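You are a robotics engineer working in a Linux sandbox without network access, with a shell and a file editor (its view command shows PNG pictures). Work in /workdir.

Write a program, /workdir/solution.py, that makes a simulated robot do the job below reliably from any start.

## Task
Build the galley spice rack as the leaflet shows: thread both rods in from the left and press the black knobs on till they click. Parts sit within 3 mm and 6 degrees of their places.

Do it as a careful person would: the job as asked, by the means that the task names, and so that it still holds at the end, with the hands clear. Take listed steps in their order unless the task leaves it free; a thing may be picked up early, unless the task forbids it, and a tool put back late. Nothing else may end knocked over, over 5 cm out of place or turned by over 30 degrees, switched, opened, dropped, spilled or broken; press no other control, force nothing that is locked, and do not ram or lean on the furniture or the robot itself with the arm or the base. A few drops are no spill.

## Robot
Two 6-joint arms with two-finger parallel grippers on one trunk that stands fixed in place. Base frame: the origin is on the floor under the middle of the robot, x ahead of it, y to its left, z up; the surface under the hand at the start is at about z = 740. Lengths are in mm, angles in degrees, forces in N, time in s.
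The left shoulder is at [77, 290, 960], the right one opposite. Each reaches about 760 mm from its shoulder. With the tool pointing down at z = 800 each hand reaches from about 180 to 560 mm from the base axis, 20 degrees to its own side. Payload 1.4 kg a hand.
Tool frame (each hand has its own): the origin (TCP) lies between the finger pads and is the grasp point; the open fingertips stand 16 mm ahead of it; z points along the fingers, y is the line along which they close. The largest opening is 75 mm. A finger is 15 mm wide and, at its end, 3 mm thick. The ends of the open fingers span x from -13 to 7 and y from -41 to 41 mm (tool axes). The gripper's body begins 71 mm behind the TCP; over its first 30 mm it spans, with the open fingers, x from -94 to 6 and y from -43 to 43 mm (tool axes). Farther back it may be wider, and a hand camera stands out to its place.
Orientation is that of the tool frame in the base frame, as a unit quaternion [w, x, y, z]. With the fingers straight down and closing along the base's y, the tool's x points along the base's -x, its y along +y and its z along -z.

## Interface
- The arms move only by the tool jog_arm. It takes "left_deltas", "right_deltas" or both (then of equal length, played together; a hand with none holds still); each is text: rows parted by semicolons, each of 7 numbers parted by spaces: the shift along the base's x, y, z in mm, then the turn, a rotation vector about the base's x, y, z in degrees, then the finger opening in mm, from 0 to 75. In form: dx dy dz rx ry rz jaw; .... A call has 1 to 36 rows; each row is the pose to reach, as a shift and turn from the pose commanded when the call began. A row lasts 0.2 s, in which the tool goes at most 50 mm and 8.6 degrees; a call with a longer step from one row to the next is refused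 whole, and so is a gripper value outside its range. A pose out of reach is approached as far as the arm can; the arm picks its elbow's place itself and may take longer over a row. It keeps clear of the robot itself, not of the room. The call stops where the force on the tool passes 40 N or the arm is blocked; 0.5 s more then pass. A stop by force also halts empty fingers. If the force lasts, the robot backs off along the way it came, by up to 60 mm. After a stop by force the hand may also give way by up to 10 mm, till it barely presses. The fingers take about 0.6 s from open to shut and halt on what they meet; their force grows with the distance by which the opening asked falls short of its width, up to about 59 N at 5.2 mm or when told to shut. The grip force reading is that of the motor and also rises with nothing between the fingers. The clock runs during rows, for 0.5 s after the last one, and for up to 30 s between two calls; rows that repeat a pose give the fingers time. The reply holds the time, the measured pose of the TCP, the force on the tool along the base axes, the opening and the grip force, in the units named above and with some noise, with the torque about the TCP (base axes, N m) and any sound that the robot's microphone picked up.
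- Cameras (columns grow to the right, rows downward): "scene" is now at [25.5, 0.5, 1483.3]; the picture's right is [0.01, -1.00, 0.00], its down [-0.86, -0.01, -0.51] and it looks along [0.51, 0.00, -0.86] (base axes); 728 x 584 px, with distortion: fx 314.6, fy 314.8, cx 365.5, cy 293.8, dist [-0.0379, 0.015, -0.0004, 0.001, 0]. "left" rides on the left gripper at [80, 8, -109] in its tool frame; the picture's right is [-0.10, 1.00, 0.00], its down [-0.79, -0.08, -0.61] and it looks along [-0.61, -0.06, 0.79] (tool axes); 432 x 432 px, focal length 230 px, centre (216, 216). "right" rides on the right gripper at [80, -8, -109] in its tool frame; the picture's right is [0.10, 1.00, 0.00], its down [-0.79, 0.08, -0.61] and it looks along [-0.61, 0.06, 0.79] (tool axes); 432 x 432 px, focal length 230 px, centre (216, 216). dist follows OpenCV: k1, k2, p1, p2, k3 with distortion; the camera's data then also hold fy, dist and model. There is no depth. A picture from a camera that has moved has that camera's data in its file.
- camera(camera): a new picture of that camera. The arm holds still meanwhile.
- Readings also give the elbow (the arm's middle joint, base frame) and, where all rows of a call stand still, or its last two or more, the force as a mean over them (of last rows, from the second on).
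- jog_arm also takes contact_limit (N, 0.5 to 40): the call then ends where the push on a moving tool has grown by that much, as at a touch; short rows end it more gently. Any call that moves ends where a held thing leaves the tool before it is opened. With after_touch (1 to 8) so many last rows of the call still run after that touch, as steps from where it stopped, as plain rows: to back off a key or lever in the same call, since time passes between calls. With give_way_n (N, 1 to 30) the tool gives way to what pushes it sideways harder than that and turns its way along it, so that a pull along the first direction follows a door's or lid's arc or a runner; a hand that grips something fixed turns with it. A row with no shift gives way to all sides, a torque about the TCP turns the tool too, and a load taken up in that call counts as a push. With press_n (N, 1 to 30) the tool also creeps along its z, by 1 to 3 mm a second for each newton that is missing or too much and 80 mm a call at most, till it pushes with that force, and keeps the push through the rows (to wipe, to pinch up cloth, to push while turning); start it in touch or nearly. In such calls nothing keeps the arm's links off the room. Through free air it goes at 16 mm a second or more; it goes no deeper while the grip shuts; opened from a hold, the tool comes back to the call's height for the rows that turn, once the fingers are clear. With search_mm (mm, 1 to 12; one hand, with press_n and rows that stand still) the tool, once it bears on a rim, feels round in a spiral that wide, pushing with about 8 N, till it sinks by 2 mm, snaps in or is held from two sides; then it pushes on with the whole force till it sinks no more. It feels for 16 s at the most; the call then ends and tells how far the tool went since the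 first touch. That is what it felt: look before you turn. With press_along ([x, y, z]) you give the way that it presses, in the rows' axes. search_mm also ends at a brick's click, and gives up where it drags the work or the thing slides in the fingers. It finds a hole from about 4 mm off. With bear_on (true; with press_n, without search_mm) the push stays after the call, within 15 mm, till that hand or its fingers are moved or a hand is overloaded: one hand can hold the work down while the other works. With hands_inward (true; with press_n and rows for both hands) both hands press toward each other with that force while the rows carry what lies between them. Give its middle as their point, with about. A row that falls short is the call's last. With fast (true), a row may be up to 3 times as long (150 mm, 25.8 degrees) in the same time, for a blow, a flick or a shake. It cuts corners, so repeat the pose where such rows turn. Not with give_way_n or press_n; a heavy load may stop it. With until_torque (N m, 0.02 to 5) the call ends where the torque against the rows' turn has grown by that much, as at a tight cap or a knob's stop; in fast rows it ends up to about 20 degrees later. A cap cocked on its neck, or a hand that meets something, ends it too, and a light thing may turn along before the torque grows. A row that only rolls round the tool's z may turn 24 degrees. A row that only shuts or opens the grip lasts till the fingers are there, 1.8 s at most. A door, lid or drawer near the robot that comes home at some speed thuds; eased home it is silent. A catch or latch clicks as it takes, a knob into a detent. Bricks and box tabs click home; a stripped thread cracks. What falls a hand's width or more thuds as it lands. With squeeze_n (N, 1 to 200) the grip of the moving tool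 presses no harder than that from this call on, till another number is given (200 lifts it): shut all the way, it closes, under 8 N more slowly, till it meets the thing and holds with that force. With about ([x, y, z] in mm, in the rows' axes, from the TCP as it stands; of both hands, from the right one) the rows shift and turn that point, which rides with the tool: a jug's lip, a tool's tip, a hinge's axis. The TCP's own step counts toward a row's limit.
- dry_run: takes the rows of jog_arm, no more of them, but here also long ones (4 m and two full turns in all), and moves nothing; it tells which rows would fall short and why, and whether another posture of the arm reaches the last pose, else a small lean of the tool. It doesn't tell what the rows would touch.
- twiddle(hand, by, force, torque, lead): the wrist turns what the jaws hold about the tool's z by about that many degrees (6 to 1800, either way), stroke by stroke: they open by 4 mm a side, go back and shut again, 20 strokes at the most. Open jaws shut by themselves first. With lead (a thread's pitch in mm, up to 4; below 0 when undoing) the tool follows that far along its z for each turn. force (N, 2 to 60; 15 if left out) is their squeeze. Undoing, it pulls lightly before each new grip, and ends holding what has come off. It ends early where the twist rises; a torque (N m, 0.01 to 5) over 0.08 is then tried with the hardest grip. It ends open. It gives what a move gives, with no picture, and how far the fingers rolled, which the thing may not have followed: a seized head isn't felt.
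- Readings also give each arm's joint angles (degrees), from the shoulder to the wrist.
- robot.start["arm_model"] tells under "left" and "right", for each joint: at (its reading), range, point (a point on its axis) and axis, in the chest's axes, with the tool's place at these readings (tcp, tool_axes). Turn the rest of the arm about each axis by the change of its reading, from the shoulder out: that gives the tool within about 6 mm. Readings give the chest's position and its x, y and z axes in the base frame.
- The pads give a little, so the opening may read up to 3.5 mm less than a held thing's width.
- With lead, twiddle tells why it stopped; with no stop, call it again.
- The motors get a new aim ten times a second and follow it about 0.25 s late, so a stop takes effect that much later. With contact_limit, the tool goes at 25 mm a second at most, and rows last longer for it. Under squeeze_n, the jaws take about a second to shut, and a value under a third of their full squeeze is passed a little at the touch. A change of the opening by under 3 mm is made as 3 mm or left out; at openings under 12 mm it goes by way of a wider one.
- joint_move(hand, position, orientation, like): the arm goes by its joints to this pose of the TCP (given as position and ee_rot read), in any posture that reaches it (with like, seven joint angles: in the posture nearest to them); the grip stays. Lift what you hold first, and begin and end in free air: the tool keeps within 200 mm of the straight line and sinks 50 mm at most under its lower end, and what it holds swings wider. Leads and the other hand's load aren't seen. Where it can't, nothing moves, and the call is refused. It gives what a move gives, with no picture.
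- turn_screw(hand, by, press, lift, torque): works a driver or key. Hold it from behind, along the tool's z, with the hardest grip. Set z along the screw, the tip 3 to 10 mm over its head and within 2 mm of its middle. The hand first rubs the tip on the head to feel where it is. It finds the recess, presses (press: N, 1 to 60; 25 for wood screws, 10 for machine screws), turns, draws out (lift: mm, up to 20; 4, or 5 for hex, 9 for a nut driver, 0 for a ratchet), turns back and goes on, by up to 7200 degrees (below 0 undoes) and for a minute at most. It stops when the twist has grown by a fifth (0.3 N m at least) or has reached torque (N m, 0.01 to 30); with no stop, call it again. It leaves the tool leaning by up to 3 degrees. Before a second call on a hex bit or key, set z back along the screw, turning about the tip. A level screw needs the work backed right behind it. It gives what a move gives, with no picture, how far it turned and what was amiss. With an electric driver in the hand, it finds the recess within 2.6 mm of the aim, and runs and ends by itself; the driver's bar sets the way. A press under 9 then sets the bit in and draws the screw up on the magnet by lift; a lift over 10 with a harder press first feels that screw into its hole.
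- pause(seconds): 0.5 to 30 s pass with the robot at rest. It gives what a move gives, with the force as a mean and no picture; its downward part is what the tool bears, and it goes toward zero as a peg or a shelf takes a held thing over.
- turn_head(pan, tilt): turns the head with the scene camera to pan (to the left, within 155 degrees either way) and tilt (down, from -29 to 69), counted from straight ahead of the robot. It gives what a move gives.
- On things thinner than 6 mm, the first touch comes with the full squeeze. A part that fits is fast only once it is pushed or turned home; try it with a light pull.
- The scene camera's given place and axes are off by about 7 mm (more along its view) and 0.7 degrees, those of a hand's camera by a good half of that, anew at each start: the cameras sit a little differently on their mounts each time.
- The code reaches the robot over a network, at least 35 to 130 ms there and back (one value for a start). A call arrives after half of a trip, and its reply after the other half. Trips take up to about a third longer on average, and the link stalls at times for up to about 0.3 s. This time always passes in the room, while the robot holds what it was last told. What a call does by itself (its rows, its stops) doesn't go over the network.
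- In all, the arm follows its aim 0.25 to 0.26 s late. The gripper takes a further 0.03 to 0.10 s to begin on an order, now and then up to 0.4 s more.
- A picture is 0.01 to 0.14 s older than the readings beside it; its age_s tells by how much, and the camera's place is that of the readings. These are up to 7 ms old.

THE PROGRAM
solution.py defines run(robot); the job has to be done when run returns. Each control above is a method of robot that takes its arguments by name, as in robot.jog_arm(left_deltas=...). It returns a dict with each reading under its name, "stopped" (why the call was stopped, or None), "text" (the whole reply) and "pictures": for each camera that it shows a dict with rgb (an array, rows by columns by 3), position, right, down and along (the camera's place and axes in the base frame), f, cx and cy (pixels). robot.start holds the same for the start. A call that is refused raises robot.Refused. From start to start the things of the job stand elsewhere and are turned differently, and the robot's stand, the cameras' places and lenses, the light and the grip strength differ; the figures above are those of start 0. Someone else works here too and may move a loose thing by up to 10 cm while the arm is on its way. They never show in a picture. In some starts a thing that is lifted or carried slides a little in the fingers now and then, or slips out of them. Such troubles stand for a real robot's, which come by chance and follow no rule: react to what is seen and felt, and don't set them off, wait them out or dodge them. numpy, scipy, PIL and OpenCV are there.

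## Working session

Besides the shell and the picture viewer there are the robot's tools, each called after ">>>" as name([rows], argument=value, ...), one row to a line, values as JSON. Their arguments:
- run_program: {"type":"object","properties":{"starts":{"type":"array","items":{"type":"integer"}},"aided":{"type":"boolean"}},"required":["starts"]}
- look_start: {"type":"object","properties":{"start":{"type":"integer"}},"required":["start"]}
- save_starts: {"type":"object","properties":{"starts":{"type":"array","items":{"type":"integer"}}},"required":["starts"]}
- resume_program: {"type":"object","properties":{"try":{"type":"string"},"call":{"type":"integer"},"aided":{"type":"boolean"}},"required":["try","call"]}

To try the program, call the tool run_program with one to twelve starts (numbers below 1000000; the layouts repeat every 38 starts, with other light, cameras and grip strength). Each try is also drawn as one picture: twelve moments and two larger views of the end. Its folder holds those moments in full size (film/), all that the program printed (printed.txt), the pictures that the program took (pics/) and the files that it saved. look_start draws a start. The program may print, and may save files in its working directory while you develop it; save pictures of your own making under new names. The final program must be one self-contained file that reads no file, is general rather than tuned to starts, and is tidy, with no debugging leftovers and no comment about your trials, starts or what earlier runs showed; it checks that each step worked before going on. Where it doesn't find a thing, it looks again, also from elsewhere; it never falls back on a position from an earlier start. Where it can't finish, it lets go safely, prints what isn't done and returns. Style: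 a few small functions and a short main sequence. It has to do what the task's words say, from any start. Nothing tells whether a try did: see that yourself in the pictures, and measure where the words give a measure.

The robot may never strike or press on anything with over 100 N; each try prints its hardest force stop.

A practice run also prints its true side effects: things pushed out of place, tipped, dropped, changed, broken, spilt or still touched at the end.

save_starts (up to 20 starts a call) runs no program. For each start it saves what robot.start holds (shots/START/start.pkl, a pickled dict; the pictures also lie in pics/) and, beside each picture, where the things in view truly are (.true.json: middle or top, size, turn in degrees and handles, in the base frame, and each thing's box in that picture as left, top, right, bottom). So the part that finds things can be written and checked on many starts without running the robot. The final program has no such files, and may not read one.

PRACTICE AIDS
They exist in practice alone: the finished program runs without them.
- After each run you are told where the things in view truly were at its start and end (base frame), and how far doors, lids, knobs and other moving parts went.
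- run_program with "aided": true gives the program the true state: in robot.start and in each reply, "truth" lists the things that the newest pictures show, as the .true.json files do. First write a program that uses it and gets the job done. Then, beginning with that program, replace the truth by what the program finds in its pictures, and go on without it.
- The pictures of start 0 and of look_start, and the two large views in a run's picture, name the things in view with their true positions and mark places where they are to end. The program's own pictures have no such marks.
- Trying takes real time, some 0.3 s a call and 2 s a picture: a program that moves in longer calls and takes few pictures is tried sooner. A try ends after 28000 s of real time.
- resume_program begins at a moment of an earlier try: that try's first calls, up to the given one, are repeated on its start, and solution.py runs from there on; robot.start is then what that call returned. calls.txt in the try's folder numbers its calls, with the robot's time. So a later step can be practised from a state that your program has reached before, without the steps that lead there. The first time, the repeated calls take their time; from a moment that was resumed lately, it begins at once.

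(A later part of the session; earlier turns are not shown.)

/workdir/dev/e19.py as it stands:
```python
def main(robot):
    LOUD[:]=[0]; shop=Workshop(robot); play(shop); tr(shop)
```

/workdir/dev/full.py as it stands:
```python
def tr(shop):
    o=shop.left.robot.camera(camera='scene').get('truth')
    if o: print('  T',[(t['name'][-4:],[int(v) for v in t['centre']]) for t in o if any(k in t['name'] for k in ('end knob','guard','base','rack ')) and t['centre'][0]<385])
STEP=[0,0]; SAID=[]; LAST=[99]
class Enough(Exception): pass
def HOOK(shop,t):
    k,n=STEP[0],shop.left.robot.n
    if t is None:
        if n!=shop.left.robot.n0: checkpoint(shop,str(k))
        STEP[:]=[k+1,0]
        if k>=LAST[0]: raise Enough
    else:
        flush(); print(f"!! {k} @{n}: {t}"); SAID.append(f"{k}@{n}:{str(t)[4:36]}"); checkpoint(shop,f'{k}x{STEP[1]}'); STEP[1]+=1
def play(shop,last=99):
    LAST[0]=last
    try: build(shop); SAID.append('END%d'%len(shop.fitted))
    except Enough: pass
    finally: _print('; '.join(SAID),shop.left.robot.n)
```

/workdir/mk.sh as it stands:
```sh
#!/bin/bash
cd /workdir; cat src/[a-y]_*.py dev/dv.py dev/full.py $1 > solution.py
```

```bash
cd /workdir && cat src/l_fit.py
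```

```text
# ---------------------------------------------------------------- fitting the parts

def feel_in(fit, side, end):
    """Dips a corner of the tenon into the slot, slides it to the slot's corner and rights the upright there."""
    way, tilt = np.array([side, end, 1]), np.array([-end, side, 1])
    fit.poise(way * [-2.8, -2.5, 19], tilt * [5, 7, 0], (1, 1.5, 1))
    offset = fit.push((way * [-2.8, -2.5, 14.5], tilt * [5, 7, 0], way * [0, 0, -1]),
                      (way * [0.7, 0.5, 13], tilt * [5, 7, 0], way * [0.8, 0.5, -1]))
    for k in range(7):
        if k and offset[2] < 11.5:
            return fit.push((offset * [1, 1, 0], LEVEL, [0, 0, -3]))[2] < 3
        if offset[2] > 14.5 and (offset * way)[:2].max() > 3:
            break
        goal, force = way * [0.7, 1.5, offset[2] - 2.5], way * [0.7 + 0.1 * k, 0.9 + 0.25 * k, -1 - 0.3 * k]
        offset = fit.push(*[(goal, tilt * [4, 3, twist * min(k, 2.5)], force) for twist in (0.8, -0.8, 0)])
    return False


def fit_upright(shop, hand, home):
    """Feeling for the slot drags the base a little, so it is done toward where the base should be."""
    wanted = carry(inv(shop.base.pose) @ shop.site, home[:3, 3]) - home[:3, 3] + RANDOM.normal(0, 8, 3)
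    for side, end in sorted(itertools.product((-1, 1), repeat=2), key=lambda way: -wanted[:2] @ way):
        fit = Fitting(hand, shop.base, home, [4.3 * side, -6 + 19.5 * end, -16])
        hover = fit.tool([0, 0, 26], [-5 * end, 7 * side, 0])
        if hand.clearance(hover, ROBOT, margin=9) > 0:
            break
    hand.travel(hover)
    fit.watch(shop.base, [1, 1, 0.3, 0, 0, 0.3], 0.6)
    fit.make_room(NONE)
    with fit.or_back([0, 0, 34]):
        require(feel_in(fit, side, end), "the upright doesn't go into its slot")
    settle(shop, hand, home, [0.2, 0.4, 0.2, 0.5, 0.8, 0.4])


def lower(fit, start, goal, spots, within):
    """Lowers a part from one height to another. Where it catches, it is lifted and tried at the next spot."""
    for spot in spots:
        fit.poise([*spot, start], within=within)
        if fit.push(([*spot, goal], LEVEL, NONE), step=2)[2] < goal + 4:
            return True
        fit.push(([*fit.offset[:2], start + 2], LEVEL, NONE), step=2.5)
    return False


def fit_board(shop, hand, home):
    """Lowers the board's notches over the uprights, then its upper half into their slots."""
    fit = Fitting(hand, shop.base, home, [0, 0, 30])
    hand.travel(fit.tool([0, 0, 100]))
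    fit.watch(shop.base, [0.5, 1, 0.2, 0, 1, 3], 0.8)
    fit.make_room(NONE)
    with fit.or_back([0, 0, 104]):
        require(lower(fit, 89, 73, [(0, 0), (0, 0), (1.5, 0), (-1.5, 0)], (0.8, 1.2, 1.5)), "the back board catches on the uprights")
        fit.push(([fit.offset[0] / 2, 0, 50], LEVEL, NONE), step=3)
        require(lower(fit, 47, 32, [(0, 0), (0, 1.2), (0, -1.2), (0, 0)], (1.2, 0.5, 1.5)), "the back board misses its slots")
        if fit.push((fit.offset * [1, 1, 0], LEVEL, NONE), step=2.5)[2] > 1.5:
            fit.push(*[(fit.offset * [1, 1, 0], [twist, twist, 0], [0, 0, -4]) for twist in (1, -1, 0)])
        require(fit.offset[2] < 2.5, "the back board doesn't go home")
    settle(shop, hand, home, [0.4, 0.4, 0.2, 0.5, 0.2, 0.2])


def softness(hand, T, rack):
    """By how many mm a newton the tool gives at a pose: along the rack and, counting less, across it."""
    with hand.imagined(T):
        levers = hand.joint_levers(T[:3, 3]) @ rack.pose[:3, :2]
    return (levers ** 2 / STIFFNESS[:, None]).sum(0) @ [1, 0.4] * 0.18 / np.pi


def pressing_pose(hand, rack, point, start):
    """The stiffest clear pose, in the rack's frame, for pressing along it on a point with the shut fingertips."""
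    things = hand.obstacles()
    poses = [hand_down(point, yaw + 90 - 90 * hand.side, pitch) @ turn(0, 0, spin)
             for yaw in range(-30, 31, 10) for pitch in range(45, 86, 5) for spin in range(-180, 180, 15)]
    poses = [G @ shift(-np.clip(G[0, :3] * 60 * hand.side, [-6.8, -2.8, 16], [6.8, 2.8, 16])) for G in poses]
    near, far = (rack.pose @ shift(x, 0, 0) for x in (0, start - 20 * hand.side))
    poses = [G for G in poses if min(hand.leeway(near @ G), hand.leeway(far @ G)) > 5]
    walls = [thing for thing in things if thing[0] not in (ROD, KNOB)]
    for G in sorted(poses, key=lambda G: softness(hand, near @ G, rack)):
        if hand.clearance(far @ G, things, 0) > 12 and hand.clearance(near @ G @ shift(0, 0, -12), walls, 0) > 6:
            return G
    raise NoWay(f"the {hand.name} hand can't press on the rack")


def presser(hand, rack, point, start):
    """Brings the shut fingertips to just before a thing that is to be pressed from an offset to a point."""
    G = pressing_pose(hand, rack, point, start)
    fit = Fitting(hand, rack, G, carry(inv(G), point))
    LOG.append(('say', 'presser', softness(hand, rack.pose @ fit.home, rack), show(fit.home)))
    hand.travel(fit.tool([start - 20 * hand.side, 0, 14]), 0)
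    hand.look()
    hand.glide(fit.tool([start - 15 * hand.side, 0, 0]), 3)
    fit.poise([start - 6 * hand.side, 0, 0], within=(3, 2, 2))
    return fit


def press(fits, force):
    """Two hands press toward each other along the rack; the one that holds the knob also keeps the rack down.
    True if something snaps in."""
    paths = {}
    for fit in fits:
        across = [0, 0, -0.1 * force] if fit.hand.load else fit.offset * [0, -0.2, -0.2]
        push = fit.place[:3, :3] @ (force * fit.hand.side * EX + across)
        paths[fit.hand] = fit.hand.pushing([(fit.tool(fit.offset * [1, 0, 0]), push)], fit.tip, 1.5)
    rows = max(map(len, paths.values()))
    drive({hand: path + path[-1:] * (rows - len(path)) for hand, path in paths.items()})
    LOG.append(('say', 'press', force, *[f.offset.round(1) for f in fits]))
    return "snap" in fits[0].hand.reply["text"]


def advance(fit, offset):
    """Pushes a rod on. The rack slides along if the rod catches, so a look tells whether it got there."""
    fit.push((offset, LEVEL, NONE), step=2.5)
    fit.rack.loosen([3, 1.5, 0, 0, 0, 1])
    fit.hand.other.look()
    LOG.append(('say', 'advance', np.array(offset), fit.offset))
    return fit.offset[0] > offset[0] - 5.5


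def thread(fit, x):
    """Takes the pin into a hole at whose rim the shaft would catch at offset x, and tries spot after spot for the shaft."""
    for _ in range(3):
        fit.poise([x - 17, 0, 0.7], within=(2, 0.8, 0.8))
        if advance(fit, [x - 2, 0, 0.7]):
            break
        fit.push(([x - 20, *fit.offset[1:]], LEVEL, NONE), step=2.5)
    else:
        return False
    for y, z in [(0, 0), (0, 0), *ring(1.2, n=5), *ring(2.2, n=7)]:
        fit.poise([x - 3, y, z + 0.7], within=(1.5, 0.5, 0.5))
        if advance(fit, [x + 10, y, z + 0.7]):
            return True
    return False


def fit_rod(shop, hand, home):
    """Threads a rod through two uprights, which is as far as the fingers on its shaft allow."""
    base, rod, fit = shop.base, hand.load, Fitting(hand, shop.base, home, [113.5, 0, 0])
    hand.travel(fit.tool([-240, 0, 0]))
    fit.watch(base, [0.1, 1, 1, 0, 1, 1], 1.8)
    view(hand.other, carry(base.pose, [50, 0, 40]), (220, 320), lambda T: -T[1, 3])
    fit.make_room([-78, 0, 0])
    with fit.or_back([-245, 0, 0]):
        require(thread(fit, -210.5) and advance(fit, [-128, 0, 0.7]) and thread(fit, -110.5), "the rod misses a hole")
        advance(fit, [-79, 0, 0.4])
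    rod.put(shift(fit.offset[0], 0, 0) @ home, [3, 0.5, 0.5, 0, 0.3, 0.3], base)
    shop.fitted.append(rod)
    let_go(hand, 30)


def push_home(shop, rod, home):
    """Pushes a threaded rod's head up to the first upright."""
    hand = shop.left
    fit = presser(hand, shop.base, carry(home, [-113.5, 0, 0]), rod.local[0, 3] - home[0, 3])
    for _ in range(4):
        fit.push(([1, 0, 0], LEVEL, NONE), step=2.5)
        rod.put(shift(fit.offset[0], 0, 0) @ home, [3, 0.5, 0.5, 0, 0.3, 0.3], shop.base)
        shop.base.loosen([5, 2, 0, 0, 0, 1.5])
        hand.look()
        LOG.append(('say', 'rod at', fit.offset, rod.local[:3, 3]))
        if fit.offset[0] > -2.5:
            rod.put(home, [1, 0.4, 0.4, 0, 0.2, 0.2], shop.base)
            fit.push(([-25, 0, 0], LEVEL, NONE), step=4)
            return
    fit.push((fit.offset - [25, 0, 0], LEVEL, NONE), step=4)
    raise Trouble("the rod doesn't go home")


def press_on(back, fit):
    """Presses harder and harder until the knob snaps on, unless it is not on its pin or a finger slips."""
    for force in (5, 9, 13, 17, 20, 23, 26, 29, 32, 35, 38):
        snapped = press([back, fit], force)
        apart, aside = fit.offset[0] - back.offset[0], np.abs([*back.offset[1:], *fit.offset[1:]]).max()
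        if snapped or (force > 10 and apart > 5) or apart < -9 or aside > 9:
            break
    return press([back, fit], 0) or snapped


def fit_knob(shop, hand, home):
    """Holds the knob still before the rod's pin. The other hand slides the rack up to it and backs the rod's head."""
    base, fit = shop.base, Fitting(hand, shop.base, home, [10, 0, 0])
    hand.travel(fit.tool([30, 0, 0]))
    fit.watch(base, [0.2, 1, 1, 0, 0.1, 0.1], 1.3)
    back = presser(hand.other, base, [-109.5, *home[1:3, 3]], 0)
    back.push((NONE, LEVEL, [0.5, 0, 0]))
    fit.line_up([13.5, 0.3, 0], (1.3, 0.5, 0.5))
    slid = back.push(([6, 0, 0], LEVEL, [2.3, 0, 0]))[0]
    base.local = base.local @ shift(slid, 0, 0)
    base.loosen([2, 1, 0, 0, 0, 0.7])
    for eye in shop.hands:
        eye.look()
    snapped = press_on(back, fit)
    back.push((back.offset - [25, 0, 0], LEVEL, NONE), step=4)
    if not snapped:
        fit.push((fit.offset + [22, 0, 0], LEVEL, NONE), step=3)
    base.loosen([10, 4, 0, 0, 0, 2])
    hand.look()
    require(snapped or fit.offset[0] < 3, "the knob doesn't snap on")
    hand.load.put(home, [1, 0.5, 0.5, 3, 1, 1], base)
    shop.fitted.append(hand.load)
    let_go(hand, 38)


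def settle(shop, hand, home, play):
    """Lets go of a part and makes sure by sight that it sits at its home."""
    part = hand.load
    shop.base.local = shop.base.local @ shift((inv(shop.base.pose) @ part.pose @ inv(home))[:3, 3] * [1, 1, 0])
    shop.base.loosen([2, 2, 0, 0, 0, 1.5])
    part.put(home, [1, 1, 2, 2, 2, 1.5], shop.base)
    let_go(hand, hand.hold_grip.jaw)
    seen = hand.other.look().get(part) or hand.look().get(part)
    seen = seen or view(hand, part.middle, (220, 320), lambda T: 0).get(part)
    miss = step_of(inv(home) @ part.local)
    LOG.append(('say', 'seated', miss))
    if not seen:
        raise Lost(part)
    require(np.abs(miss).max() < 3, f"the {part.name} doesn't sit at its place")
    shop.world.fuse(shop.base, part, home, np.diag(1 / np.square(play)))
    shop.fitted.append(part)


def fetch(shop, parts, home, fitters):
    """Gets one of these parts into a hand that can fit it. Gives that hand and the part's home on the rack."""
    parts = [part for part in parts if part not in shop.fitted]
    for _ in range(6):
        hand = next((hand for hand in shop.hands if hand.load), None)
        if hand is None:
            (_, hand, grip), part = max(((best_way(shop, part, shop.base.pose @ home, fitters), part) for part in parts), key=lambda c: c[0][0])
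            LOG.append(('say', 'take', part.name, hand.name, _, show(grip.pose)))
            park(hand.other)
            take(hand, part, grip)
            continue
        things = hand.obstacles()
        score, P = best_fit(hand, hand.load.shape, inv(hand.load.local), shop.base.pose @ home, things)
        if score > NO_WAY and hand in fitters and hand.hold_grip.fits:
            return hand, inv(shop.base.pose) @ P
        LOG.append(('say', 'regrip', score))
        regrip(hand, shop.base.pose @ home)
    raise Trouble("no grip was found")
```

```bash
cd /workdir && ./mk.sh dev/e19.py && python -c "import ast;ast.parse(open('solution.py').read())"
```

```text
(no output)
```

>>> run_program(starts=[6,8,15,21,22,25,28,33], aided=true)

```text
start 6: the program ran to its end; ended at 406 s after 232 calls; force stops 0; side effects: none; picture: runs/068_start6/film.png
truly, at the start (base frame, mm): spice rack base middle [350.0, -144.0, 749.0], turned 10.0 degrees; rack upright middle [430.0, 160.0, 797.0], turned -114.0 degrees; rack upright middle [408.0, 113.0, 797.0], turned -114.0 degrees; rack upright middle [387.0, 65.0, 797.0], turned -114.0 degrees; rack back board middle [573.0, 62.0, 788.0], turned -124.0 degrees; guard rail rod middle [558.0, -270.0, 761.0], turned -117.0 degrees; guard rail rod middle [600.0, -292.0, 761.0], turned -116.0 degrees; rail end knob middle [347.0, -269.0, 750.0], turned 58.0 degrees; rail end knob middle [425.0, -326.0, 750.0], turned 88.0 degrees; battery gauge middle [430.0, 340.0, 759.0], turned -90.0 degrees; switch panel middle [470.0, 535.0, 765.0], turned -90.0 degrees; charging outlet middle [515.0, 350.0, 760.0], turned -90.0 degrees; power outlet middle [515.0, 280.0, 760.0], turned -90.0 degrees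; dimmer unit middle [590.0, 350.0, 762.0], turned -90.0 degrees; upright holder middle [402.0, 116.0, 751.0], turned -114.0 degrees; dimmer knob middle [590.0, 280.0, 750.0], turned -90.0 degrees
truly, at the end (base frame, mm): spice rack base middle [302.0, -109.0, 749.0], turned -86.0 degrees; rack upright middle [422.0, -178.0, 744.0], turned 117.0 degrees; rack upright middle [410.0, 119.0, 797.0], turned -112.0 degrees; rack upright middle [310.0, -208.0, 792.0], turned -85.0 degrees; rack back board middle [573.0, 62.0, 788.0], turned -124.0 degrees; guard rail rod middle [558.0, -270.0, 761.0], turned -117.0 degrees; guard rail rod middle [600.0, -292.0, 761.0], turned -116.0 degrees; rail end knob middle [347.0, -269.0, 750.0], turned 58.0 degrees; rail end knob middle [425.0, -326.0, 750.0], turned 88.0 degrees; battery gauge middle [430.0, 340.0, 759.0], turned -90.0 degrees; charging outlet middle [515.0, 350.0, 760.0], turned -90.0 degrees; switch panel middle [470.0, 535.0, 765.0], turned -90.0 degrees; power outlet middle [515.0, 280.0, 760.0], turned -90.0 degrees; upright holder middle [403.0, 122.0, 751.0], turned -112.0 degrees; dimmer unit middle [590.0, 350.0, 762.0], turned -90.0 degrees; dimmer knob middle [590.0, 280.0, 750.0], turned -90.0 degrees
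2@149:base is not where it was; 2@161:left arm finds no clear way; 2@167:left arm finds no clear way; 2@169:left arm finds no clear way; 2@175:left arm finds no clear way; 2@181:left arm finds no clear way; 2@187:left arm finds no clear way; 2@193:left arm finds no clear way; 2@199:left arm finds no clear way; 2@205:left arm finds no clear way; 2@211:left arm finds no clear way; 2@217:left arm finds no clear way; END1 231

start 8: the program ran to its end; ended at 1367 s after 640 calls; force stops 0; side effects: none; picture: runs/068_start8/film.png
truly, at the start (base frame, mm): spice rack base middle [411.0, -65.0, 749.0], turned -133.0 degrees; rack upright middle [396.0, 219.0, 797.0], turned -83.0 degrees; rack upright middle [402.0, 167.0, 797.0], turned -83.0 degrees; rack upright middle [408.0, 115.0, 797.0], turned -83.0 degrees; rack back board middle [613.0, 116.0, 788.0], turned -70.0 degrees; guard rail rod middle [595.0, -190.0, 761.0], turned -93.0 degrees; guard rail rod middle [643.0, -192.0, 761.0], turned -93.0 degrees; rail end knob middle [390.0, -239.0, 750.0], turned 115.0 degrees; rail end knob middle [493.0, -255.0, 750.0], turned 112.0 degrees; battery gauge middle [430.0, 390.0, 759.0], turned -90.0 degrees; switch panel middle [470.0, 585.0, 765.0], turned -90.0 degrees; charging outlet middle [515.0, 400.0, 760.0], turned -90.0 degrees; power outlet middle [515.0, 330.0, 760.0], turned -90.0 degrees; upright holder middle [395.0, 166.0, 751.0], turned -83.0 degrees; dimmer unit middle [590.0, 400.0, 762.0], turned -90.0 degrees; dimmer knob middle [590.0, 330.0, 750.0], turned -90.0 degrees
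truly, at the end (base frame, mm): spice rack base middle [300.0, -63.0, 749.0], turned -89.0 degrees; rack upright middle [303.0, -163.0, 793.0], turned -89.0 degrees; rack upright middle [301.0, -63.0, 792.0], turned -89.0 degrees; rack upright middle [300.0, 37.0, 792.0], turned -89.0 degrees; rack back board middle [329.0, -63.0, 801.0], turned -89.0 degrees; guard rail rod middle [273.0, -67.0, 785.0], turned -179.0 degrees; guard rail rod middle [273.0, -66.0, 817.0], turned -179.0 degrees; rail end knob middle [275.0, -179.0, 785.0], turned -2.0 degrees; rail end knob middle [275.0, -179.0, 817.0], turned -2.0 degrees; battery gauge middle [430.0, 390.0, 759.0], turned -90.0 degrees; charging outlet middle [515.0, 400.0, 760.0], turned -90.0 degrees; power outlet middle [515.0, 330.0, 760.0], turned -90.0 degrees; upright holder middle [395.0, 166.0, 751.0], turned -83.0 degrees; switch panel middle [470.0, 585.0, 765.0], turned -90.0 degrees; dimmer unit middle [590.0, 400.0, 762.0], turned -90.0 degrees; dimmer knob middle [590.0, 330.0, 750.0], turned -90.0 degrees
1@87:base is not where it was; 7@411:rod is not where it was; END8 639

start 15: the program ran to its end; ended at 735 s after 375 calls; force stops 0; side effects: sr rail1 is still touched; picture: runs/068_start15/film.png
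truly, at the start (base frame, mm): spice rack base middle [413.0, -84.0, 749.0], turned 6.0 degrees; rack upright middle [298.0, 124.0, 797.0], turned -53.0 degrees; rack upright middle [329.0, 83.0, 797.0], turned -53.0 degrees; rack upright middle [360.0, 41.0, 797.0], turned -53.0 degrees; rack back board middle [548.0, 152.0, 788.0], turned -88.0 degrees; guard rail rod middle [566.0, -203.0, 761.0], turned -90.0 degrees; guard rail rod middle [614.0, -203.0, 761.0], turned -90.0 degrees; rail end knob middle [325.0, -256.0, 750.0], turned 59.0 degrees; rail end knob middle [491.0, -169.0, 750.0], turned 73.0 degrees; upright holder middle [323.0, 79.0, 751.0], turned -53.0 degrees; back board holder middle [548.0, 152.0, 752.0], turned -88.0 degrees; power outlet middle [515.0, 330.0, 760.0], turned -90.0 degrees; battery gauge middle [430.0, 390.0, 759.0], turned -90.0 degrees; rail rest middle [590.0, -200.0, 751.0], turned -90.0 degrees; charging outlet middle [515.0, 400.0, 760.0], turned -90.0 degrees; dimmer knob middle [590.0, 330.0, 750.0], turned -90.0 degrees
truly, at the end (base frame, mm): spice rack base middle [297.0, -110.0, 749.0], turned -71.0 degrees; rack upright middle [265.0, -16.0, 792.0], turned -71.0 degrees; rack upright middle [298.0, -110.0, 792.0], turned -71.0 degrees; rack upright middle [330.0, -205.0, 793.0], turned -71.0 degrees; rack back board middle [324.0, -101.0, 801.0], turned -71.0 degrees; guard rail rod middle [353.0, 382.0, 966.0], turned -110.0 degrees; guard rail rod middle [614.0, -203.0, 761.0], turned -16.0 degrees; rail end knob middle [325.0, -256.0, 750.0], turned 59.0 degrees; rail end knob middle [491.0, -169.0, 750.0], turned 73.0 degrees; battery gauge middle [430.0, 390.0, 759.0], turned -90.0 degrees; charging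 outlet middle [515.0, 400.0, 760.0], turned -90.0 degrees; power outlet middle [515.0, 330.0, 760.0], turned -90.0 degrees; switch panel middle [470.0, 585.0, 765.0], turned -90.0 degrees; upright holder middle [323.0, 78.0, 751.0], turned -53.0 degrees; dimmer unit middle [590.0, 400.0, 762.0], turned -90.0 degrees; dimmer knob middle [590.0, 330.0, 750.0], turned -90.0 degrees
1@145:upright doesn't go into its slot; 4@268:back board misses its slots; 5@305:left arm finds no clear way; 5@311:left arm finds no clear way; 5@317:left arm finds no clear way; 5@323:left arm finds no clear way; 5@329:left arm finds no clear way; 5@335:left arm finds no clear way; 5@341:left arm finds no clear way; 5@347:left arm finds no clear way; 5@353:left arm finds no clear way; 5@359:left arm finds no clear way; 5@365:left arm finds no clear way; 5@371:left arm finds no clear way; 6@371:se is beyond the left arm's reac; 6@371:se is beyond the left arm's reac; 6@371:se is beyond the left arm's reac; 6@371:se is beyond the left arm's reac; 6@371:se is beyond the left arm's reac; 6@371:se is beyond the left arm's reac; 6@371:se is beyond the left arm's reac; 6@371:se is beyond the left arm's reac; 6@371:se is beyond the left arm's reac; 6@371:se is beyond the left arm's reac; 6@371:se is beyond the left arm's reac; 6@371:se is beyond the left arm's reac; END4 374

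start 21: the program ran to its end; ended at 1313 s after 601 calls; force stops 0; side effects: none; picture: runs/068_start21/film.png
truly, at the start (base frame, mm): spice rack base middle [488.0, -77.0, 749.0], turned 71.0 degrees; rack upright middle [513.0, 234.0, 797.0], turned -83.0 degrees; rack upright middle [519.0, 183.0, 797.0], turned -83.0 degrees; rack upright middle [525.0, 131.0, 797.0], turned -83.0 degrees; rack back board middle [624.0, 123.0, 788.0], turned -96.0 degrees; guard rail rod middle [633.0, -158.0, 761.0], turned -101.0 degrees; guard rail rod middle [680.0, -167.0, 761.0], turned -101.0 degrees; rail end knob middle [566.0, -280.0, 750.0], turned 128.0 degrees; rail end knob middle [425.0, -243.0, 750.0], turned 79.0 degrees; battery gauge middle [480.0, 390.0, 759.0], turned -90.0 degrees; switch panel middle [520.0, 585.0, 765.0], turned -90.0 degrees; charging outlet middle [565.0, 400.0, 760.0], turned -90.0 degrees; power outlet middle [565.0, 330.0, 760.0], turned -90.0 degrees; rail rest middle [657.0, -160.0, 751.0], turned -101.0 degrees; upright holder middle [512.0, 182.0, 751.0], turned -83.0 degrees; dimmer unit middle [640.0, 400.0, 762.0], turned -90.0 degrees
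truly, at the end (base frame, mm): spice rack base middle [339.0, -28.0, 749.0], turned -78.0 degrees; rack upright middle [340.0, -28.0, 792.0], turned -78.0 degrees; rack upright middle [362.0, -125.0, 793.0], turned -78.0 degrees; rack upright middle [319.0, 70.0, 792.0], turned -78.0 degrees; rack back board middle [368.0, -22.0, 801.0], turned -78.0 degrees; guard rail rod middle [313.0, -35.0, 785.0], turned -168.0 degrees; guard rail rod middle [313.0, -36.0, 817.0], turned -168.0 degrees; rail end knob middle [337.0, -146.0, 817.0], turned -169.0 degrees; rail end knob middle [337.0, -145.0, 785.0], turned 13.0 degrees; battery gauge middle [480.0, 390.0, 759.0], turned -90.0 degrees; charging outlet middle [565.0, 400.0, 760.0], turned -90.0 degrees; power outlet middle [565.0, 330.0, 760.0], turned -90.0 degrees; upright holder middle [511.0, 182.0, 751.0], turned -84.0 degrees; switch panel middle [520.0, 585.0, 765.0], turned -90.0 degrees; dimmer unit middle [640.0, 400.0, 762.0], turned -90.0 degrees; dimmer knob middle [640.0, 330.0, 750.0], turned -90.0 degrees
1@160:upright doesn't go into its slot; 9@508:knob doesn't snap on; END8 600

start 22: the program ran to its end; ended at 630 s after 254 calls; force stops 0; side effects: sr upright2 is still touched; picture: runs/068_start22/film.png
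truly, at the start (base frame, mm): spice rack base middle [437.0, 46.0, 749.0], turned 31.0 degrees; rack upright middle [535.0, 294.0, 797.0], turned -120.0 degrees; rack upright middle [509.0, 249.0, 797.0], turned -120.0 degrees; rack upright middle [483.0, 204.0, 797.0], turned -120.0 degrees; rack back board middle [636.0, 236.0, 788.0], turned -104.0 degrees; guard rail rod middle [658.0, -58.0, 761.0], turned -104.0 degrees; guard rail rod middle [705.0, -69.0, 761.0], turned -104.0 degrees; rail end knob middle [559.0, -110.0, 750.0], turned 129.0 degrees; rail end knob middle [474.0, -240.0, 750.0], turned 103.0 degrees; battery gauge middle [530.0, 490.0, 759.0], turned -90.0 degrees; upright holder middle [503.0, 253.0, 751.0], turned -120.0 degrees; charging outlet middle [615.0, 500.0, 760.0], turned -90.0 degrees
truly, at the end (base frame, mm): spice rack base middle [335.0, 3.0, 749.0], turned -89.0 degrees; rack upright middle [338.0, -97.0, 792.0], turned -90.0 degrees; rack upright middle [289.0, 368.0, 973.0], turned -90.0 degrees; rack upright middle [483.0, 204.0, 797.0], turned -120.0 degrees; rack back board middle [636.0, 236.0, 788.0], turned -104.0 degrees; guard rail rod middle [658.0, -58.0, 761.0], turned -104.0 degrees; guard rail rod middle [705.0, -69.0, 761.0], turned -104.0 degrees; rail end knob middle [559.0, -110.0, 750.0], turned 129.0 degrees; rail end knob middle [474.0, -240.0, 750.0], turned 103.0 degrees; upright holder middle [503.0, 253.0, 751.0], turned -120.0 degrees; battery gauge middle [530.0, 490.0, 759.0], turned -90.0 degrees; power outlet middle [615.0, 430.0, 760.0], turned -90.0 degrees; charging outlet middle [615.0, 500.0, 760.0], turned -90.0 degrees
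1@176:upright is not where it was; 2@230:base is not where it was; 2@237:left arm finds no clear way; 2@238:left arm finds no clear way; 2@238:left arm finds no clear way; 2@240:left arm finds no clear way; 2@241:left arm finds no clear way; 2@243:left arm finds no clear way; 2@245:left arm finds no clear way; 2@246:left arm finds no clear way; 2@247:left arm finds no clear way; 2@249:left arm finds no clear way; 2@251:left arm finds no clear way; 3@251:left arm finds no clear way; 3@251:left arm finds no clear way; 3@251:left arm finds no clear way; 3@251:left arm finds no clear way; 3@251:left arm finds no clear way; 3@251:left arm finds no clear way; 3@251:left arm finds no clear way; 3@251:left arm finds no clear way; 3@251:left arm finds no clear way; 3@251:left arm finds no clear way; 3@251:left arm finds no clear way; 3@251:left arm finds no clear way; END1 253

start 25: the program ran to its end; ended at 1404 s after 617 calls; force stops 0; side effects: none; picture: runs/068_start25/film.png
truly, at the start (base frame, mm): spice rack base middle [443.0, -88.0, 749.0], turned -40.0 degrees; rack upright middle [505.0, 211.0, 797.0], turned -109.0 degrees; rack upright middle [488.0, 162.0, 797.0], turned -109.0 degrees; rack upright middle [471.0, 113.0, 797.0], turned -109.0 degrees; rack back board middle [631.0, 12.0, 788.0], turned -98.0 degrees; guard rail rod middle [600.0, -248.0, 761.0], turned -90.0 degrees; guard rail rod middle [648.0, -248.0, 761.0], turned -90.0 degrees; rail end knob middle [362.0, -262.0, 750.0], turned 95.0 degrees; rail end knob middle [521.0, -285.0, 750.0], turned 125.0 degrees; upright holder middle [481.0, 164.0, 751.0], turned -109.0 degrees; battery gauge middle [480.0, 340.0, 759.0], turned -90.0 degrees; rail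 rest middle [624.0, -245.0, 751.0], turned -90.0 degrees; power outlet middle [565.0, 280.0, 760.0], turned -90.0 degrees; back board holder middle [631.0, 12.0, 752.0], turned -98.0 degrees; charging outlet middle [565.0, 350.0, 760.0], turned -90.0 degrees; dimmer knob middle [640.0, 280.0, 750.0], turned -90.0 degrees
truly, at the end (base frame, mm): spice rack base middle [312.0, -34.0, 749.0], turned -91.0 degrees; rack upright middle [315.0, 66.0, 792.0], turned -91.0 degrees; rack upright middle [312.0, -34.0, 792.0], turned -92.0 degrees; rack upright middle [310.0, -134.0, 793.0], turned -91.0 degrees; rack back board middle [341.0, -35.0, 801.0], turned -91.0 degrees; guard rail rod middle [285.0, -37.0, 785.0], turned 179.0 degrees; guard rail rod middle [284.0, -35.0, 817.0], turned -1.0 degrees; rail end knob middle [282.0, -149.0, 785.0], turned 180.0 degrees; rail end knob middle [282.0, -148.0, 817.0], turned -179.0 degrees; battery gauge middle [480.0, 340.0, 759.0], turned -90.0 degrees; charging outlet middle [565.0, 350.0, 760.0], turned -90.0 degrees; upright holder middle [481.0, 164.0, 751.0], turned -109.0 degrees; switch panel middle [520.0, 535.0, 765.0], turned -90.0 degrees; power outlet middle [565.0, 280.0, 760.0], turned -90.0 degrees; dimmer unit middle [640.0, 350.0, 762.0], turned -90.0 degrees; dimmer knob middle [640.0, 280.0, 750.0], turned -90.0 degrees
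1@122:upright doesn't go into its slot; 3@211:upright doesn't go into its slot; 4@278:back board misses its slots; 10@547:knob is not where it was; 10@573:base is not where it was; END8 616

start 28: the program ran to its end; ended at 1328 s after 571 calls; force stops 0; side effects: none; picture: runs/068_start28/film.png
truly, at the start (base frame, mm): spice rack base middle [361.0, -80.0, 749.0], turned 36.0 degrees; rack upright middle [447.0, 208.0, 797.0], turned -84.0 degrees; rack upright middle [452.0, 156.0, 797.0], turned -84.0 degrees; rack upright middle [458.0, 104.0, 797.0], turned -84.0 degrees; rack back board middle [676.0, 7.0, 788.0], turned -92.0 degrees; guard rail rod middle [582.0, -293.0, 761.0], turned -78.0 degrees; guard rail rod middle [629.0, -283.0, 761.0], turned -78.0 degrees; rail end knob middle [395.0, -284.0, 750.0], turned 82.0 degrees; rail end knob middle [496.0, -388.0, 750.0], turned 91.0 degrees; battery gauge middle [480.0, 340.0, 759.0], turned -90.0 degrees; switch panel middle [520.0, 535.0, 765.0], turned -90.0 degrees; charging outlet middle [565.0, 350.0, 760.0], turned -90.0 degrees; power outlet middle [565.0, 280.0, 760.0], turned -90.0 degrees; upright holder middle [445.0, 155.0, 751.0], turned -84.0 degrees; dimmer unit middle [640.0, 350.0, 762.0], turned -90.0 degrees; dimmer knob middle [640.0, 280.0, 750.0], turned -90.0 degrees
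truly, at the end (base frame, mm): spice rack base middle [318.0, -11.0, 749.0], turned -85.0 degrees; rack upright middle [319.0, -11.0, 792.0], turned -85.0 degrees; rack upright middle [328.0, -110.0, 793.0], turned -85.0 degrees; rack upright middle [310.0, 88.0, 792.0], turned -85.0 degrees; rack back board middle [347.0, -8.0, 801.0], turned -85.0 degrees; guard rail rod middle [291.0, -16.0, 785.0], turned 5.0 degrees; guard rail rod middle [291.0, -14.0, 817.0], turned 5.0 degrees; rail end knob middle [301.0, -128.0, 785.0], turned -175.0 degrees; rail end knob middle [301.0, -127.0, 817.0], turned -35.0 degrees; battery gauge middle [480.0, 340.0, 759.0], turned -90.0 degrees; upright holder middle [445.0, 155.0, 751.0], turned -84.0 degrees; charging outlet middle [565.0, 350.0, 760.0], turned -90.0 degrees; switch panel middle [520.0, 535.0, 765.0], turned -90.0 degrees; power outlet middle [565.0, 280.0, 760.0], turned -90.0 degrees; rail rest middle [604.0, -285.0, 751.0], turned -79.0 degrees; dimmer unit middle [640.0, 350.0, 762.0], turned -90.0 degrees
3@200:upright doesn't go into its slot; 7@376:left arm was stopped on its way; END8 570

start 33: the program ran to its end; ended at 1315 s after 599 calls; force stops 0; side effects: none; picture: runs/068_start33/film.png
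truly, at the start (base frame, mm): spice rack base middle [335.0, -47.0, 749.0], turned 15.0 degrees; rack upright middle [417.0, 225.0, 797.0], turned -50.0 degrees; rack upright middle [450.0, 185.0, 797.0], turned -50.0 degrees; rack upright middle [483.0, 145.0, 797.0], turned -50.0 degrees; rack back board middle [587.0, 208.0, 788.0], turned -75.0 degrees; guard rail rod middle [543.0, -216.0, 761.0], turned -100.0 degrees; guard rail rod middle [590.0, -224.0, 761.0], turned -100.0 degrees; rail end knob middle [415.0, -202.0, 750.0], turned 112.0 degrees; rail end knob middle [459.0, -234.0, 750.0], turned 60.0 degrees; battery gauge middle [430.0, 440.0, 759.0], turned -90.0 degrees; charging outlet middle [515.0, 450.0, 760.0], turned -90.0 degrees; power outlet middle [515.0, 380.0, 760.0], turned -90.0 degrees; switch panel middle [470.0, 635.0, 765.0], turned -90.0 degrees; rail rest middle [567.0, -217.0, 751.0], turned -100.0 degrees; dimmer unit middle [590.0, 450.0, 762.0], turned -90.0 degrees; upright holder middle [445.0, 181.0, 751.0], turned -50.0 degrees
truly, at the end (base frame, mm): spice rack base middle [321.0, -22.0, 749.0], turned -81.0 degrees; rack upright middle [307.0, 77.0, 793.0], turned -81.0 degrees; rack upright middle [322.0, -22.0, 792.0], turned -81.0 degrees; rack upright middle [337.0, -120.0, 792.0], turned -82.0 degrees; rack back board middle [350.0, -18.0, 801.0], turned -81.0 degrees; guard rail rod middle [294.0, -28.0, 785.0], turned -171.0 degrees; guard rail rod middle [295.0, -28.0, 817.0], turned -171.0 degrees; rail end knob middle [311.0, -139.0, 817.0], turned 179.0 degrees; rail end knob middle [311.0, -139.0, 785.0], turned 22.0 degrees; upright holder middle [445.0, 180.0, 751.0], turned -51.0 degrees; switch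 panel middle [470.0, 635.0, 765.0], turned -90.0 degrees; rail rest middle [569.0, -220.0, 751.0], turned -99.0 degrees; back board holder middle [585.0, 207.0, 752.0], turned -75.0 degrees
4@247:back board doesn't go home; 5@306:rod is not where it was; END8 598
```

```bash
cd /workdir && cat dev/tl.py dev/ck.py dev/mv.py && cat runs/068_start6/log.txt | cut -c1-260 | tail -60
```

```text
# timeline: tl.py RUN from to [name]
exec(open('/workdir/dev/ck.py').read())
C=calls(sys.argv[1]); nm=sys.argv[4] if len(sys.argv)>4 else 'base'
for i in range(int(sys.argv[2]),int(sys.argv[3])+1):
    if i not in C: continue
    n,k,o=C[i]
    if n=='dry_run': continue
    t=[([round(v) for v in x['centre']],x.get('yaw'),x.get('tilt')) for x in o.get('truth',[]) if nm in x['name']]
    if n=='camera': print(i,'look',k['camera'],t); continue
    s=[kk[:-7] for kk in k if 'delt' in kk]
    print(i,''.join(x[0] for x in s),k[s[0]+'_deltas'].count(';')+1,o['t'],*[f"{[round(v) for v in o[x+'_position']]} F{[round(v) for v in o[x+'_wrist_force']]} w{o[x+'_gripper_width']}" for x in s],o['stopped'] or '',t or '',*[l for l in o['text'].split('\n') if 'heard' in l])
# offline: load a checkpoint with a dummy robot
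exec(open('/workdir/dev/lk.py').read())
class Dummy:
    n=0; n0=0
    def dry_run(s,**k): return {'text':'ok'}
def ck(run,name):
    d=glob.glob(f'/workdir/runs/{run}*')[-1]
    return restore(Dummy(),f'{d}/ck_{name}.pkl')
def calls(run):
    d=glob.glob(f'/workdir/runs/{run}*')[-1]; n0=int(open(d+'/n0').read())
    return {n0+i+1:c for i,c in enumerate(pickle.load(open(d+'/log.pkl','rb'))[1])}
# when did things move (aided runs)? mv.py RUN... 
exec(open('/workdir/dev/ck.py').read())
for run in sys.argv[1:]:
    C=calls(run); last={}; out=[]
    for i,(n,k,o) in C.items():
        cur={}
        for t in o.get('truth',[]) if isinstance(o,dict) else []: cur.setdefault(t['name'],[]).append(np.array(t['centre']))
        for name,cs in cur.items():
            if name in last and len(cs)==len(last[name][1]):
                for c in cs:
                    d=min(np.linalg.norm(c-p) for p in last[name][1])
                    near=min(np.linalg.norm(c-np.array(o[s+'_position'])) for s in SIDES) if 'left_position' in o else 0
                    held=[s for s in SIDES if 'left_position' in o and 3<o[s+'_gripper_width']<19.5 and o[s+'_grip_force']>8 and np.linalg.norm(c-np.array(o[s+'_position']))<150]
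                    if d>12 and not held and (name in('spice rack base','upright holder','back board holder','rail rest') or 'end knob' in name or c[2]<770): out.append(f'{last[name][0]}-{i} {name[-10:]} {d:.0f}mm near{near:.0f}')
            last[name]=(i,cs)
    print(run,'; '.join(out))
== 2x4 at call 175 t=349.7 cpu=55
   SOUND 176 left hand would fall short: row 13 (row 13: the arm would meet the other arm; short by 19.0 mm and 0.0 degrees; no clear posture reaches the last pose
   SOUND 177 left hand would fall short: row 15 (row 15: the arm would meet the other arm; short by 18.0 mm and 0.0 degrees; no clear posture reaches the last pose
   SOUND 178 left hand would fall short: row 15 (row 15: the arm would meet the other arm; short by 20.0 mm and 1.0 degrees; no clear posture reaches the last pose
   SOUND 179 left hand would fall short: row 14 (row 14: the arm would meet the other arm; short by 18.0 mm and 1.0 degrees; no clear posture reaches the last pose
   SOUND 180 left hand would fall short: row 16 (row 16: the arm would meet the other arm; short by 19.0 mm and 1.0 degrees; no clear posture reaches the last pose
   SOUND 181 left hand would fall short: row 16 (row 16: the arm would meet the other arm; short by 16.0 mm and 1.0 degrees; no clear posture reaches the last pose
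!! 2 @181: the left arm finds no clear way
== 2x5 at call 181 t=349.7 cpu=57
   SOUND 182 left hand would fall short: row 13 (row 13: the arm would meet the other arm; short by 19.0 mm and 0.0 degrees; no clear posture reaches the last pose
   SOUND 183 left hand would fall short: row 15 (row 15: the arm would meet the other arm; short by 18.0 mm and 0.0 degrees; no clear posture reaches the last pose
   SOUND 184 left hand would fall short: row 15 (row 15: the arm would meet the other arm; short by 20.0 mm and 1.0 degrees; no clear posture reaches the last pose
   SOUND 185 left hand would fall short: row 14 (row 14: the arm would meet the other arm; short by 18.0 mm and 1.0 degrees; no clear posture reaches the last pose
   SOUND 186 left hand would fall short: row 16 (row 16: the arm would meet the other arm; short by 19.0 mm and 1.0 degrees; no clear posture reaches the last pose
   SOUND 187 left hand would fall short: row 19 (row 19: the arm would meet the other arm; short by 27.0 mm and 4.0 degrees; no clear posture reaches the last pose
!! 2 @187: the left arm finds no clear way
== 2x6 at call 187 t=349.7 cpu=58
   SOUND 188 left hand would fall short: row 13 (row 13: the arm would meet the other arm; short by 19.0 mm and 0.0 degrees; no clear posture reaches the last pose
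   SOUND 189 left hand would fall short: row 15 (row 15: the arm would meet the other arm; short by 18.0 mm and 0.0 degrees; no clear posture reaches the last pose
   SOUND 190 left hand would fall short: row 15 (row 15: the arm would meet the other arm; short by 20.0 mm and 1.0 degrees; no clear posture reaches the last pose
   SOUND 191 left hand would fall short: row 14 (row 14: the arm would meet the other arm; short by 18.0 mm and 1.0 degrees; no clear posture reaches the last pose
   SOUND 192 left hand would fall short: row 16 (row 16: the arm would meet the other arm; short by 19.0 mm and 1.0 degrees; no clear posture reaches the last pose
   SOUND 193 left hand would fall short: row 23 (row 23: the arm would meet the other arm; short by 27.0 mm and 3.0 degrees; no clear posture reaches the last pose
!! 2 @193: the left arm finds no clear way
== 2x7 at call 193 t=349.7 cpu=59
   SOUND 194 left hand would fall short: row 13 (row 13: the arm would meet the other arm; short by 19.0 mm and 0.0 degrees; no clear posture reaches the last pose
   SOUND 195 left hand would fall short: row 15 (row 15: the arm would meet the other arm; short by 18.0 mm and 0.0 degrees; no clear posture reaches the last pose
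   SOUND 196 left hand would fall short: row 15 (row 15: the arm would meet the other arm; short by 20.0 mm and 1.0 degrees; no clear posture reaches the last pose
   SOUND 197 left hand would fall short: row 14 (row 14: the arm would meet the other arm; short by 18.0 mm and 1.0 degrees; no clear posture reaches the last pose
   SOUND 198 left hand would fall short: row 16 (row 16: the arm would meet the other arm; short by 19.0 mm and 1.0 degrees; no clear posture reaches the last pose
   SOUND 199 left hand would fall short: row 13 (row 13: the arm would meet the other arm; short by 14.0 mm and 1.0 degrees; no clear posture reaches the last pose
!! 2 @199: the left arm finds no clear way
== 2x8 at call 199 t=349.7 cpu=61
   SOUND 200 left hand would fall short: row 13 (row 13: the arm would meet the other arm; short by 19.0 mm and 0.0 degrees; no clear posture reaches the last pose
   SOUND 201 left hand would fall short: row 15 (row 15: the arm would meet the other arm; short by 18.0 mm and 0.0 degrees; no clear posture reaches the last pose
   SOUND 202 left hand would fall short: row 15 (row 15: the arm would meet the other arm; short by 20.0 mm and 1.0 degrees; no clear posture reaches the last pose
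   SOUND 203 left hand would fall short: row 14 (row 14: the arm would meet the other arm; short by 18.0 mm and 1.0 degrees; no clear posture reaches the last pose
   SOUND 204 left hand would fall short: row 16 (row 16: the arm would meet the other arm; short by 19.0 mm and 1.0 degrees; no clear posture reaches the last pose
   SOUND 205 left hand would fall short: row 16 (row 16: the arm would meet the other arm; short by 24.0 mm and 1.0 degrees; no clear posture reaches the last pose
!! 2 @205: the left arm finds no clear way
== 2x9 at call 205 t=349.7 cpu=62
   SOUND 206 left hand would fall short: row 13 (row 13: the arm would meet the other arm; short by 19.0 mm and 0.0 degrees; no clear posture reaches the last pose
   SOUND 207 left hand would fall short: row 15 (row 15: the arm would meet the other arm; short by 18.0 mm and 0.0 degrees; no clear posture reaches the last pose
   SOUND 208 left hand would fall short: row 15 (row 15: the arm would meet the other arm; short by 20.0 mm and 1.0 degrees; no clear posture reaches the last pose
   SOUND 209 left hand would fall short: row 14 (row 14: the arm would meet the other arm; short by 18.0 mm and 1.0 degrees; no clear posture reaches the last pose
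   SOUND 210 left hand would fall short: row 16 (row 16: the arm would meet the other arm; short by 19.0 mm and 1.0 degrees; no clear posture reaches the last pose
   SOUND 211 left hand would fall short: row 20 (row 20: the arm would meet the other arm; short by 21.0 mm and 2.0 degrees; no clear posture reaches the last pose
!! 2 @211: the left arm finds no clear way
== 2x10 at call 211 t=349.7 cpu=64
   SOUND 212 left hand would fall short: row 13 (row 13: the arm would meet the other arm; short by 19.0 mm and 0.0 degrees; no clear posture reaches the last pose
   SOUND 213 left hand would fall short: row 15 (row 15: the arm would meet the other arm; short by 18.0 mm and 0.0 degrees; no clear posture reaches the last pose
   SOUND 214 left hand would fall short: row 15 (row 15: the arm would meet the other arm; short by 20.0 mm and 1.0 degrees; no clear posture reaches the last pose
   SOUND 215 left hand would fall short: row 14 (row 14: the arm would meet the other arm; short by 18.0 mm and 1.0 degrees; no clear posture reaches the last pose
   SOUND 216 left hand would fall short: row 16 (row 16: the arm would meet the other arm; short by 19.0 mm and 1.0 degrees; no clear posture reaches the last pose
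   SOUND 217 left hand would fall short: row 17 (row 17: the arm would meet the other arm; short by 21.0 mm and 1.0 degrees; no clear posture reaches the last pose
!! 2 @217: the left arm finds no clear way
== 2x11 at call 217 t=349.7 cpu=65
== 2 at call 217 t=349.7 cpu=65
Stopped: the left arm finds no clear way. Not done: set an upright, set an upright, slide in the back board, thread a rod, push the rod home, thread a rod, push the rod home, press a knob on, press a knob on
  T [('base', [302, -109, 749]), ('ight', [310, -208, 792]), ('knob', [347, -269, 750])]
```

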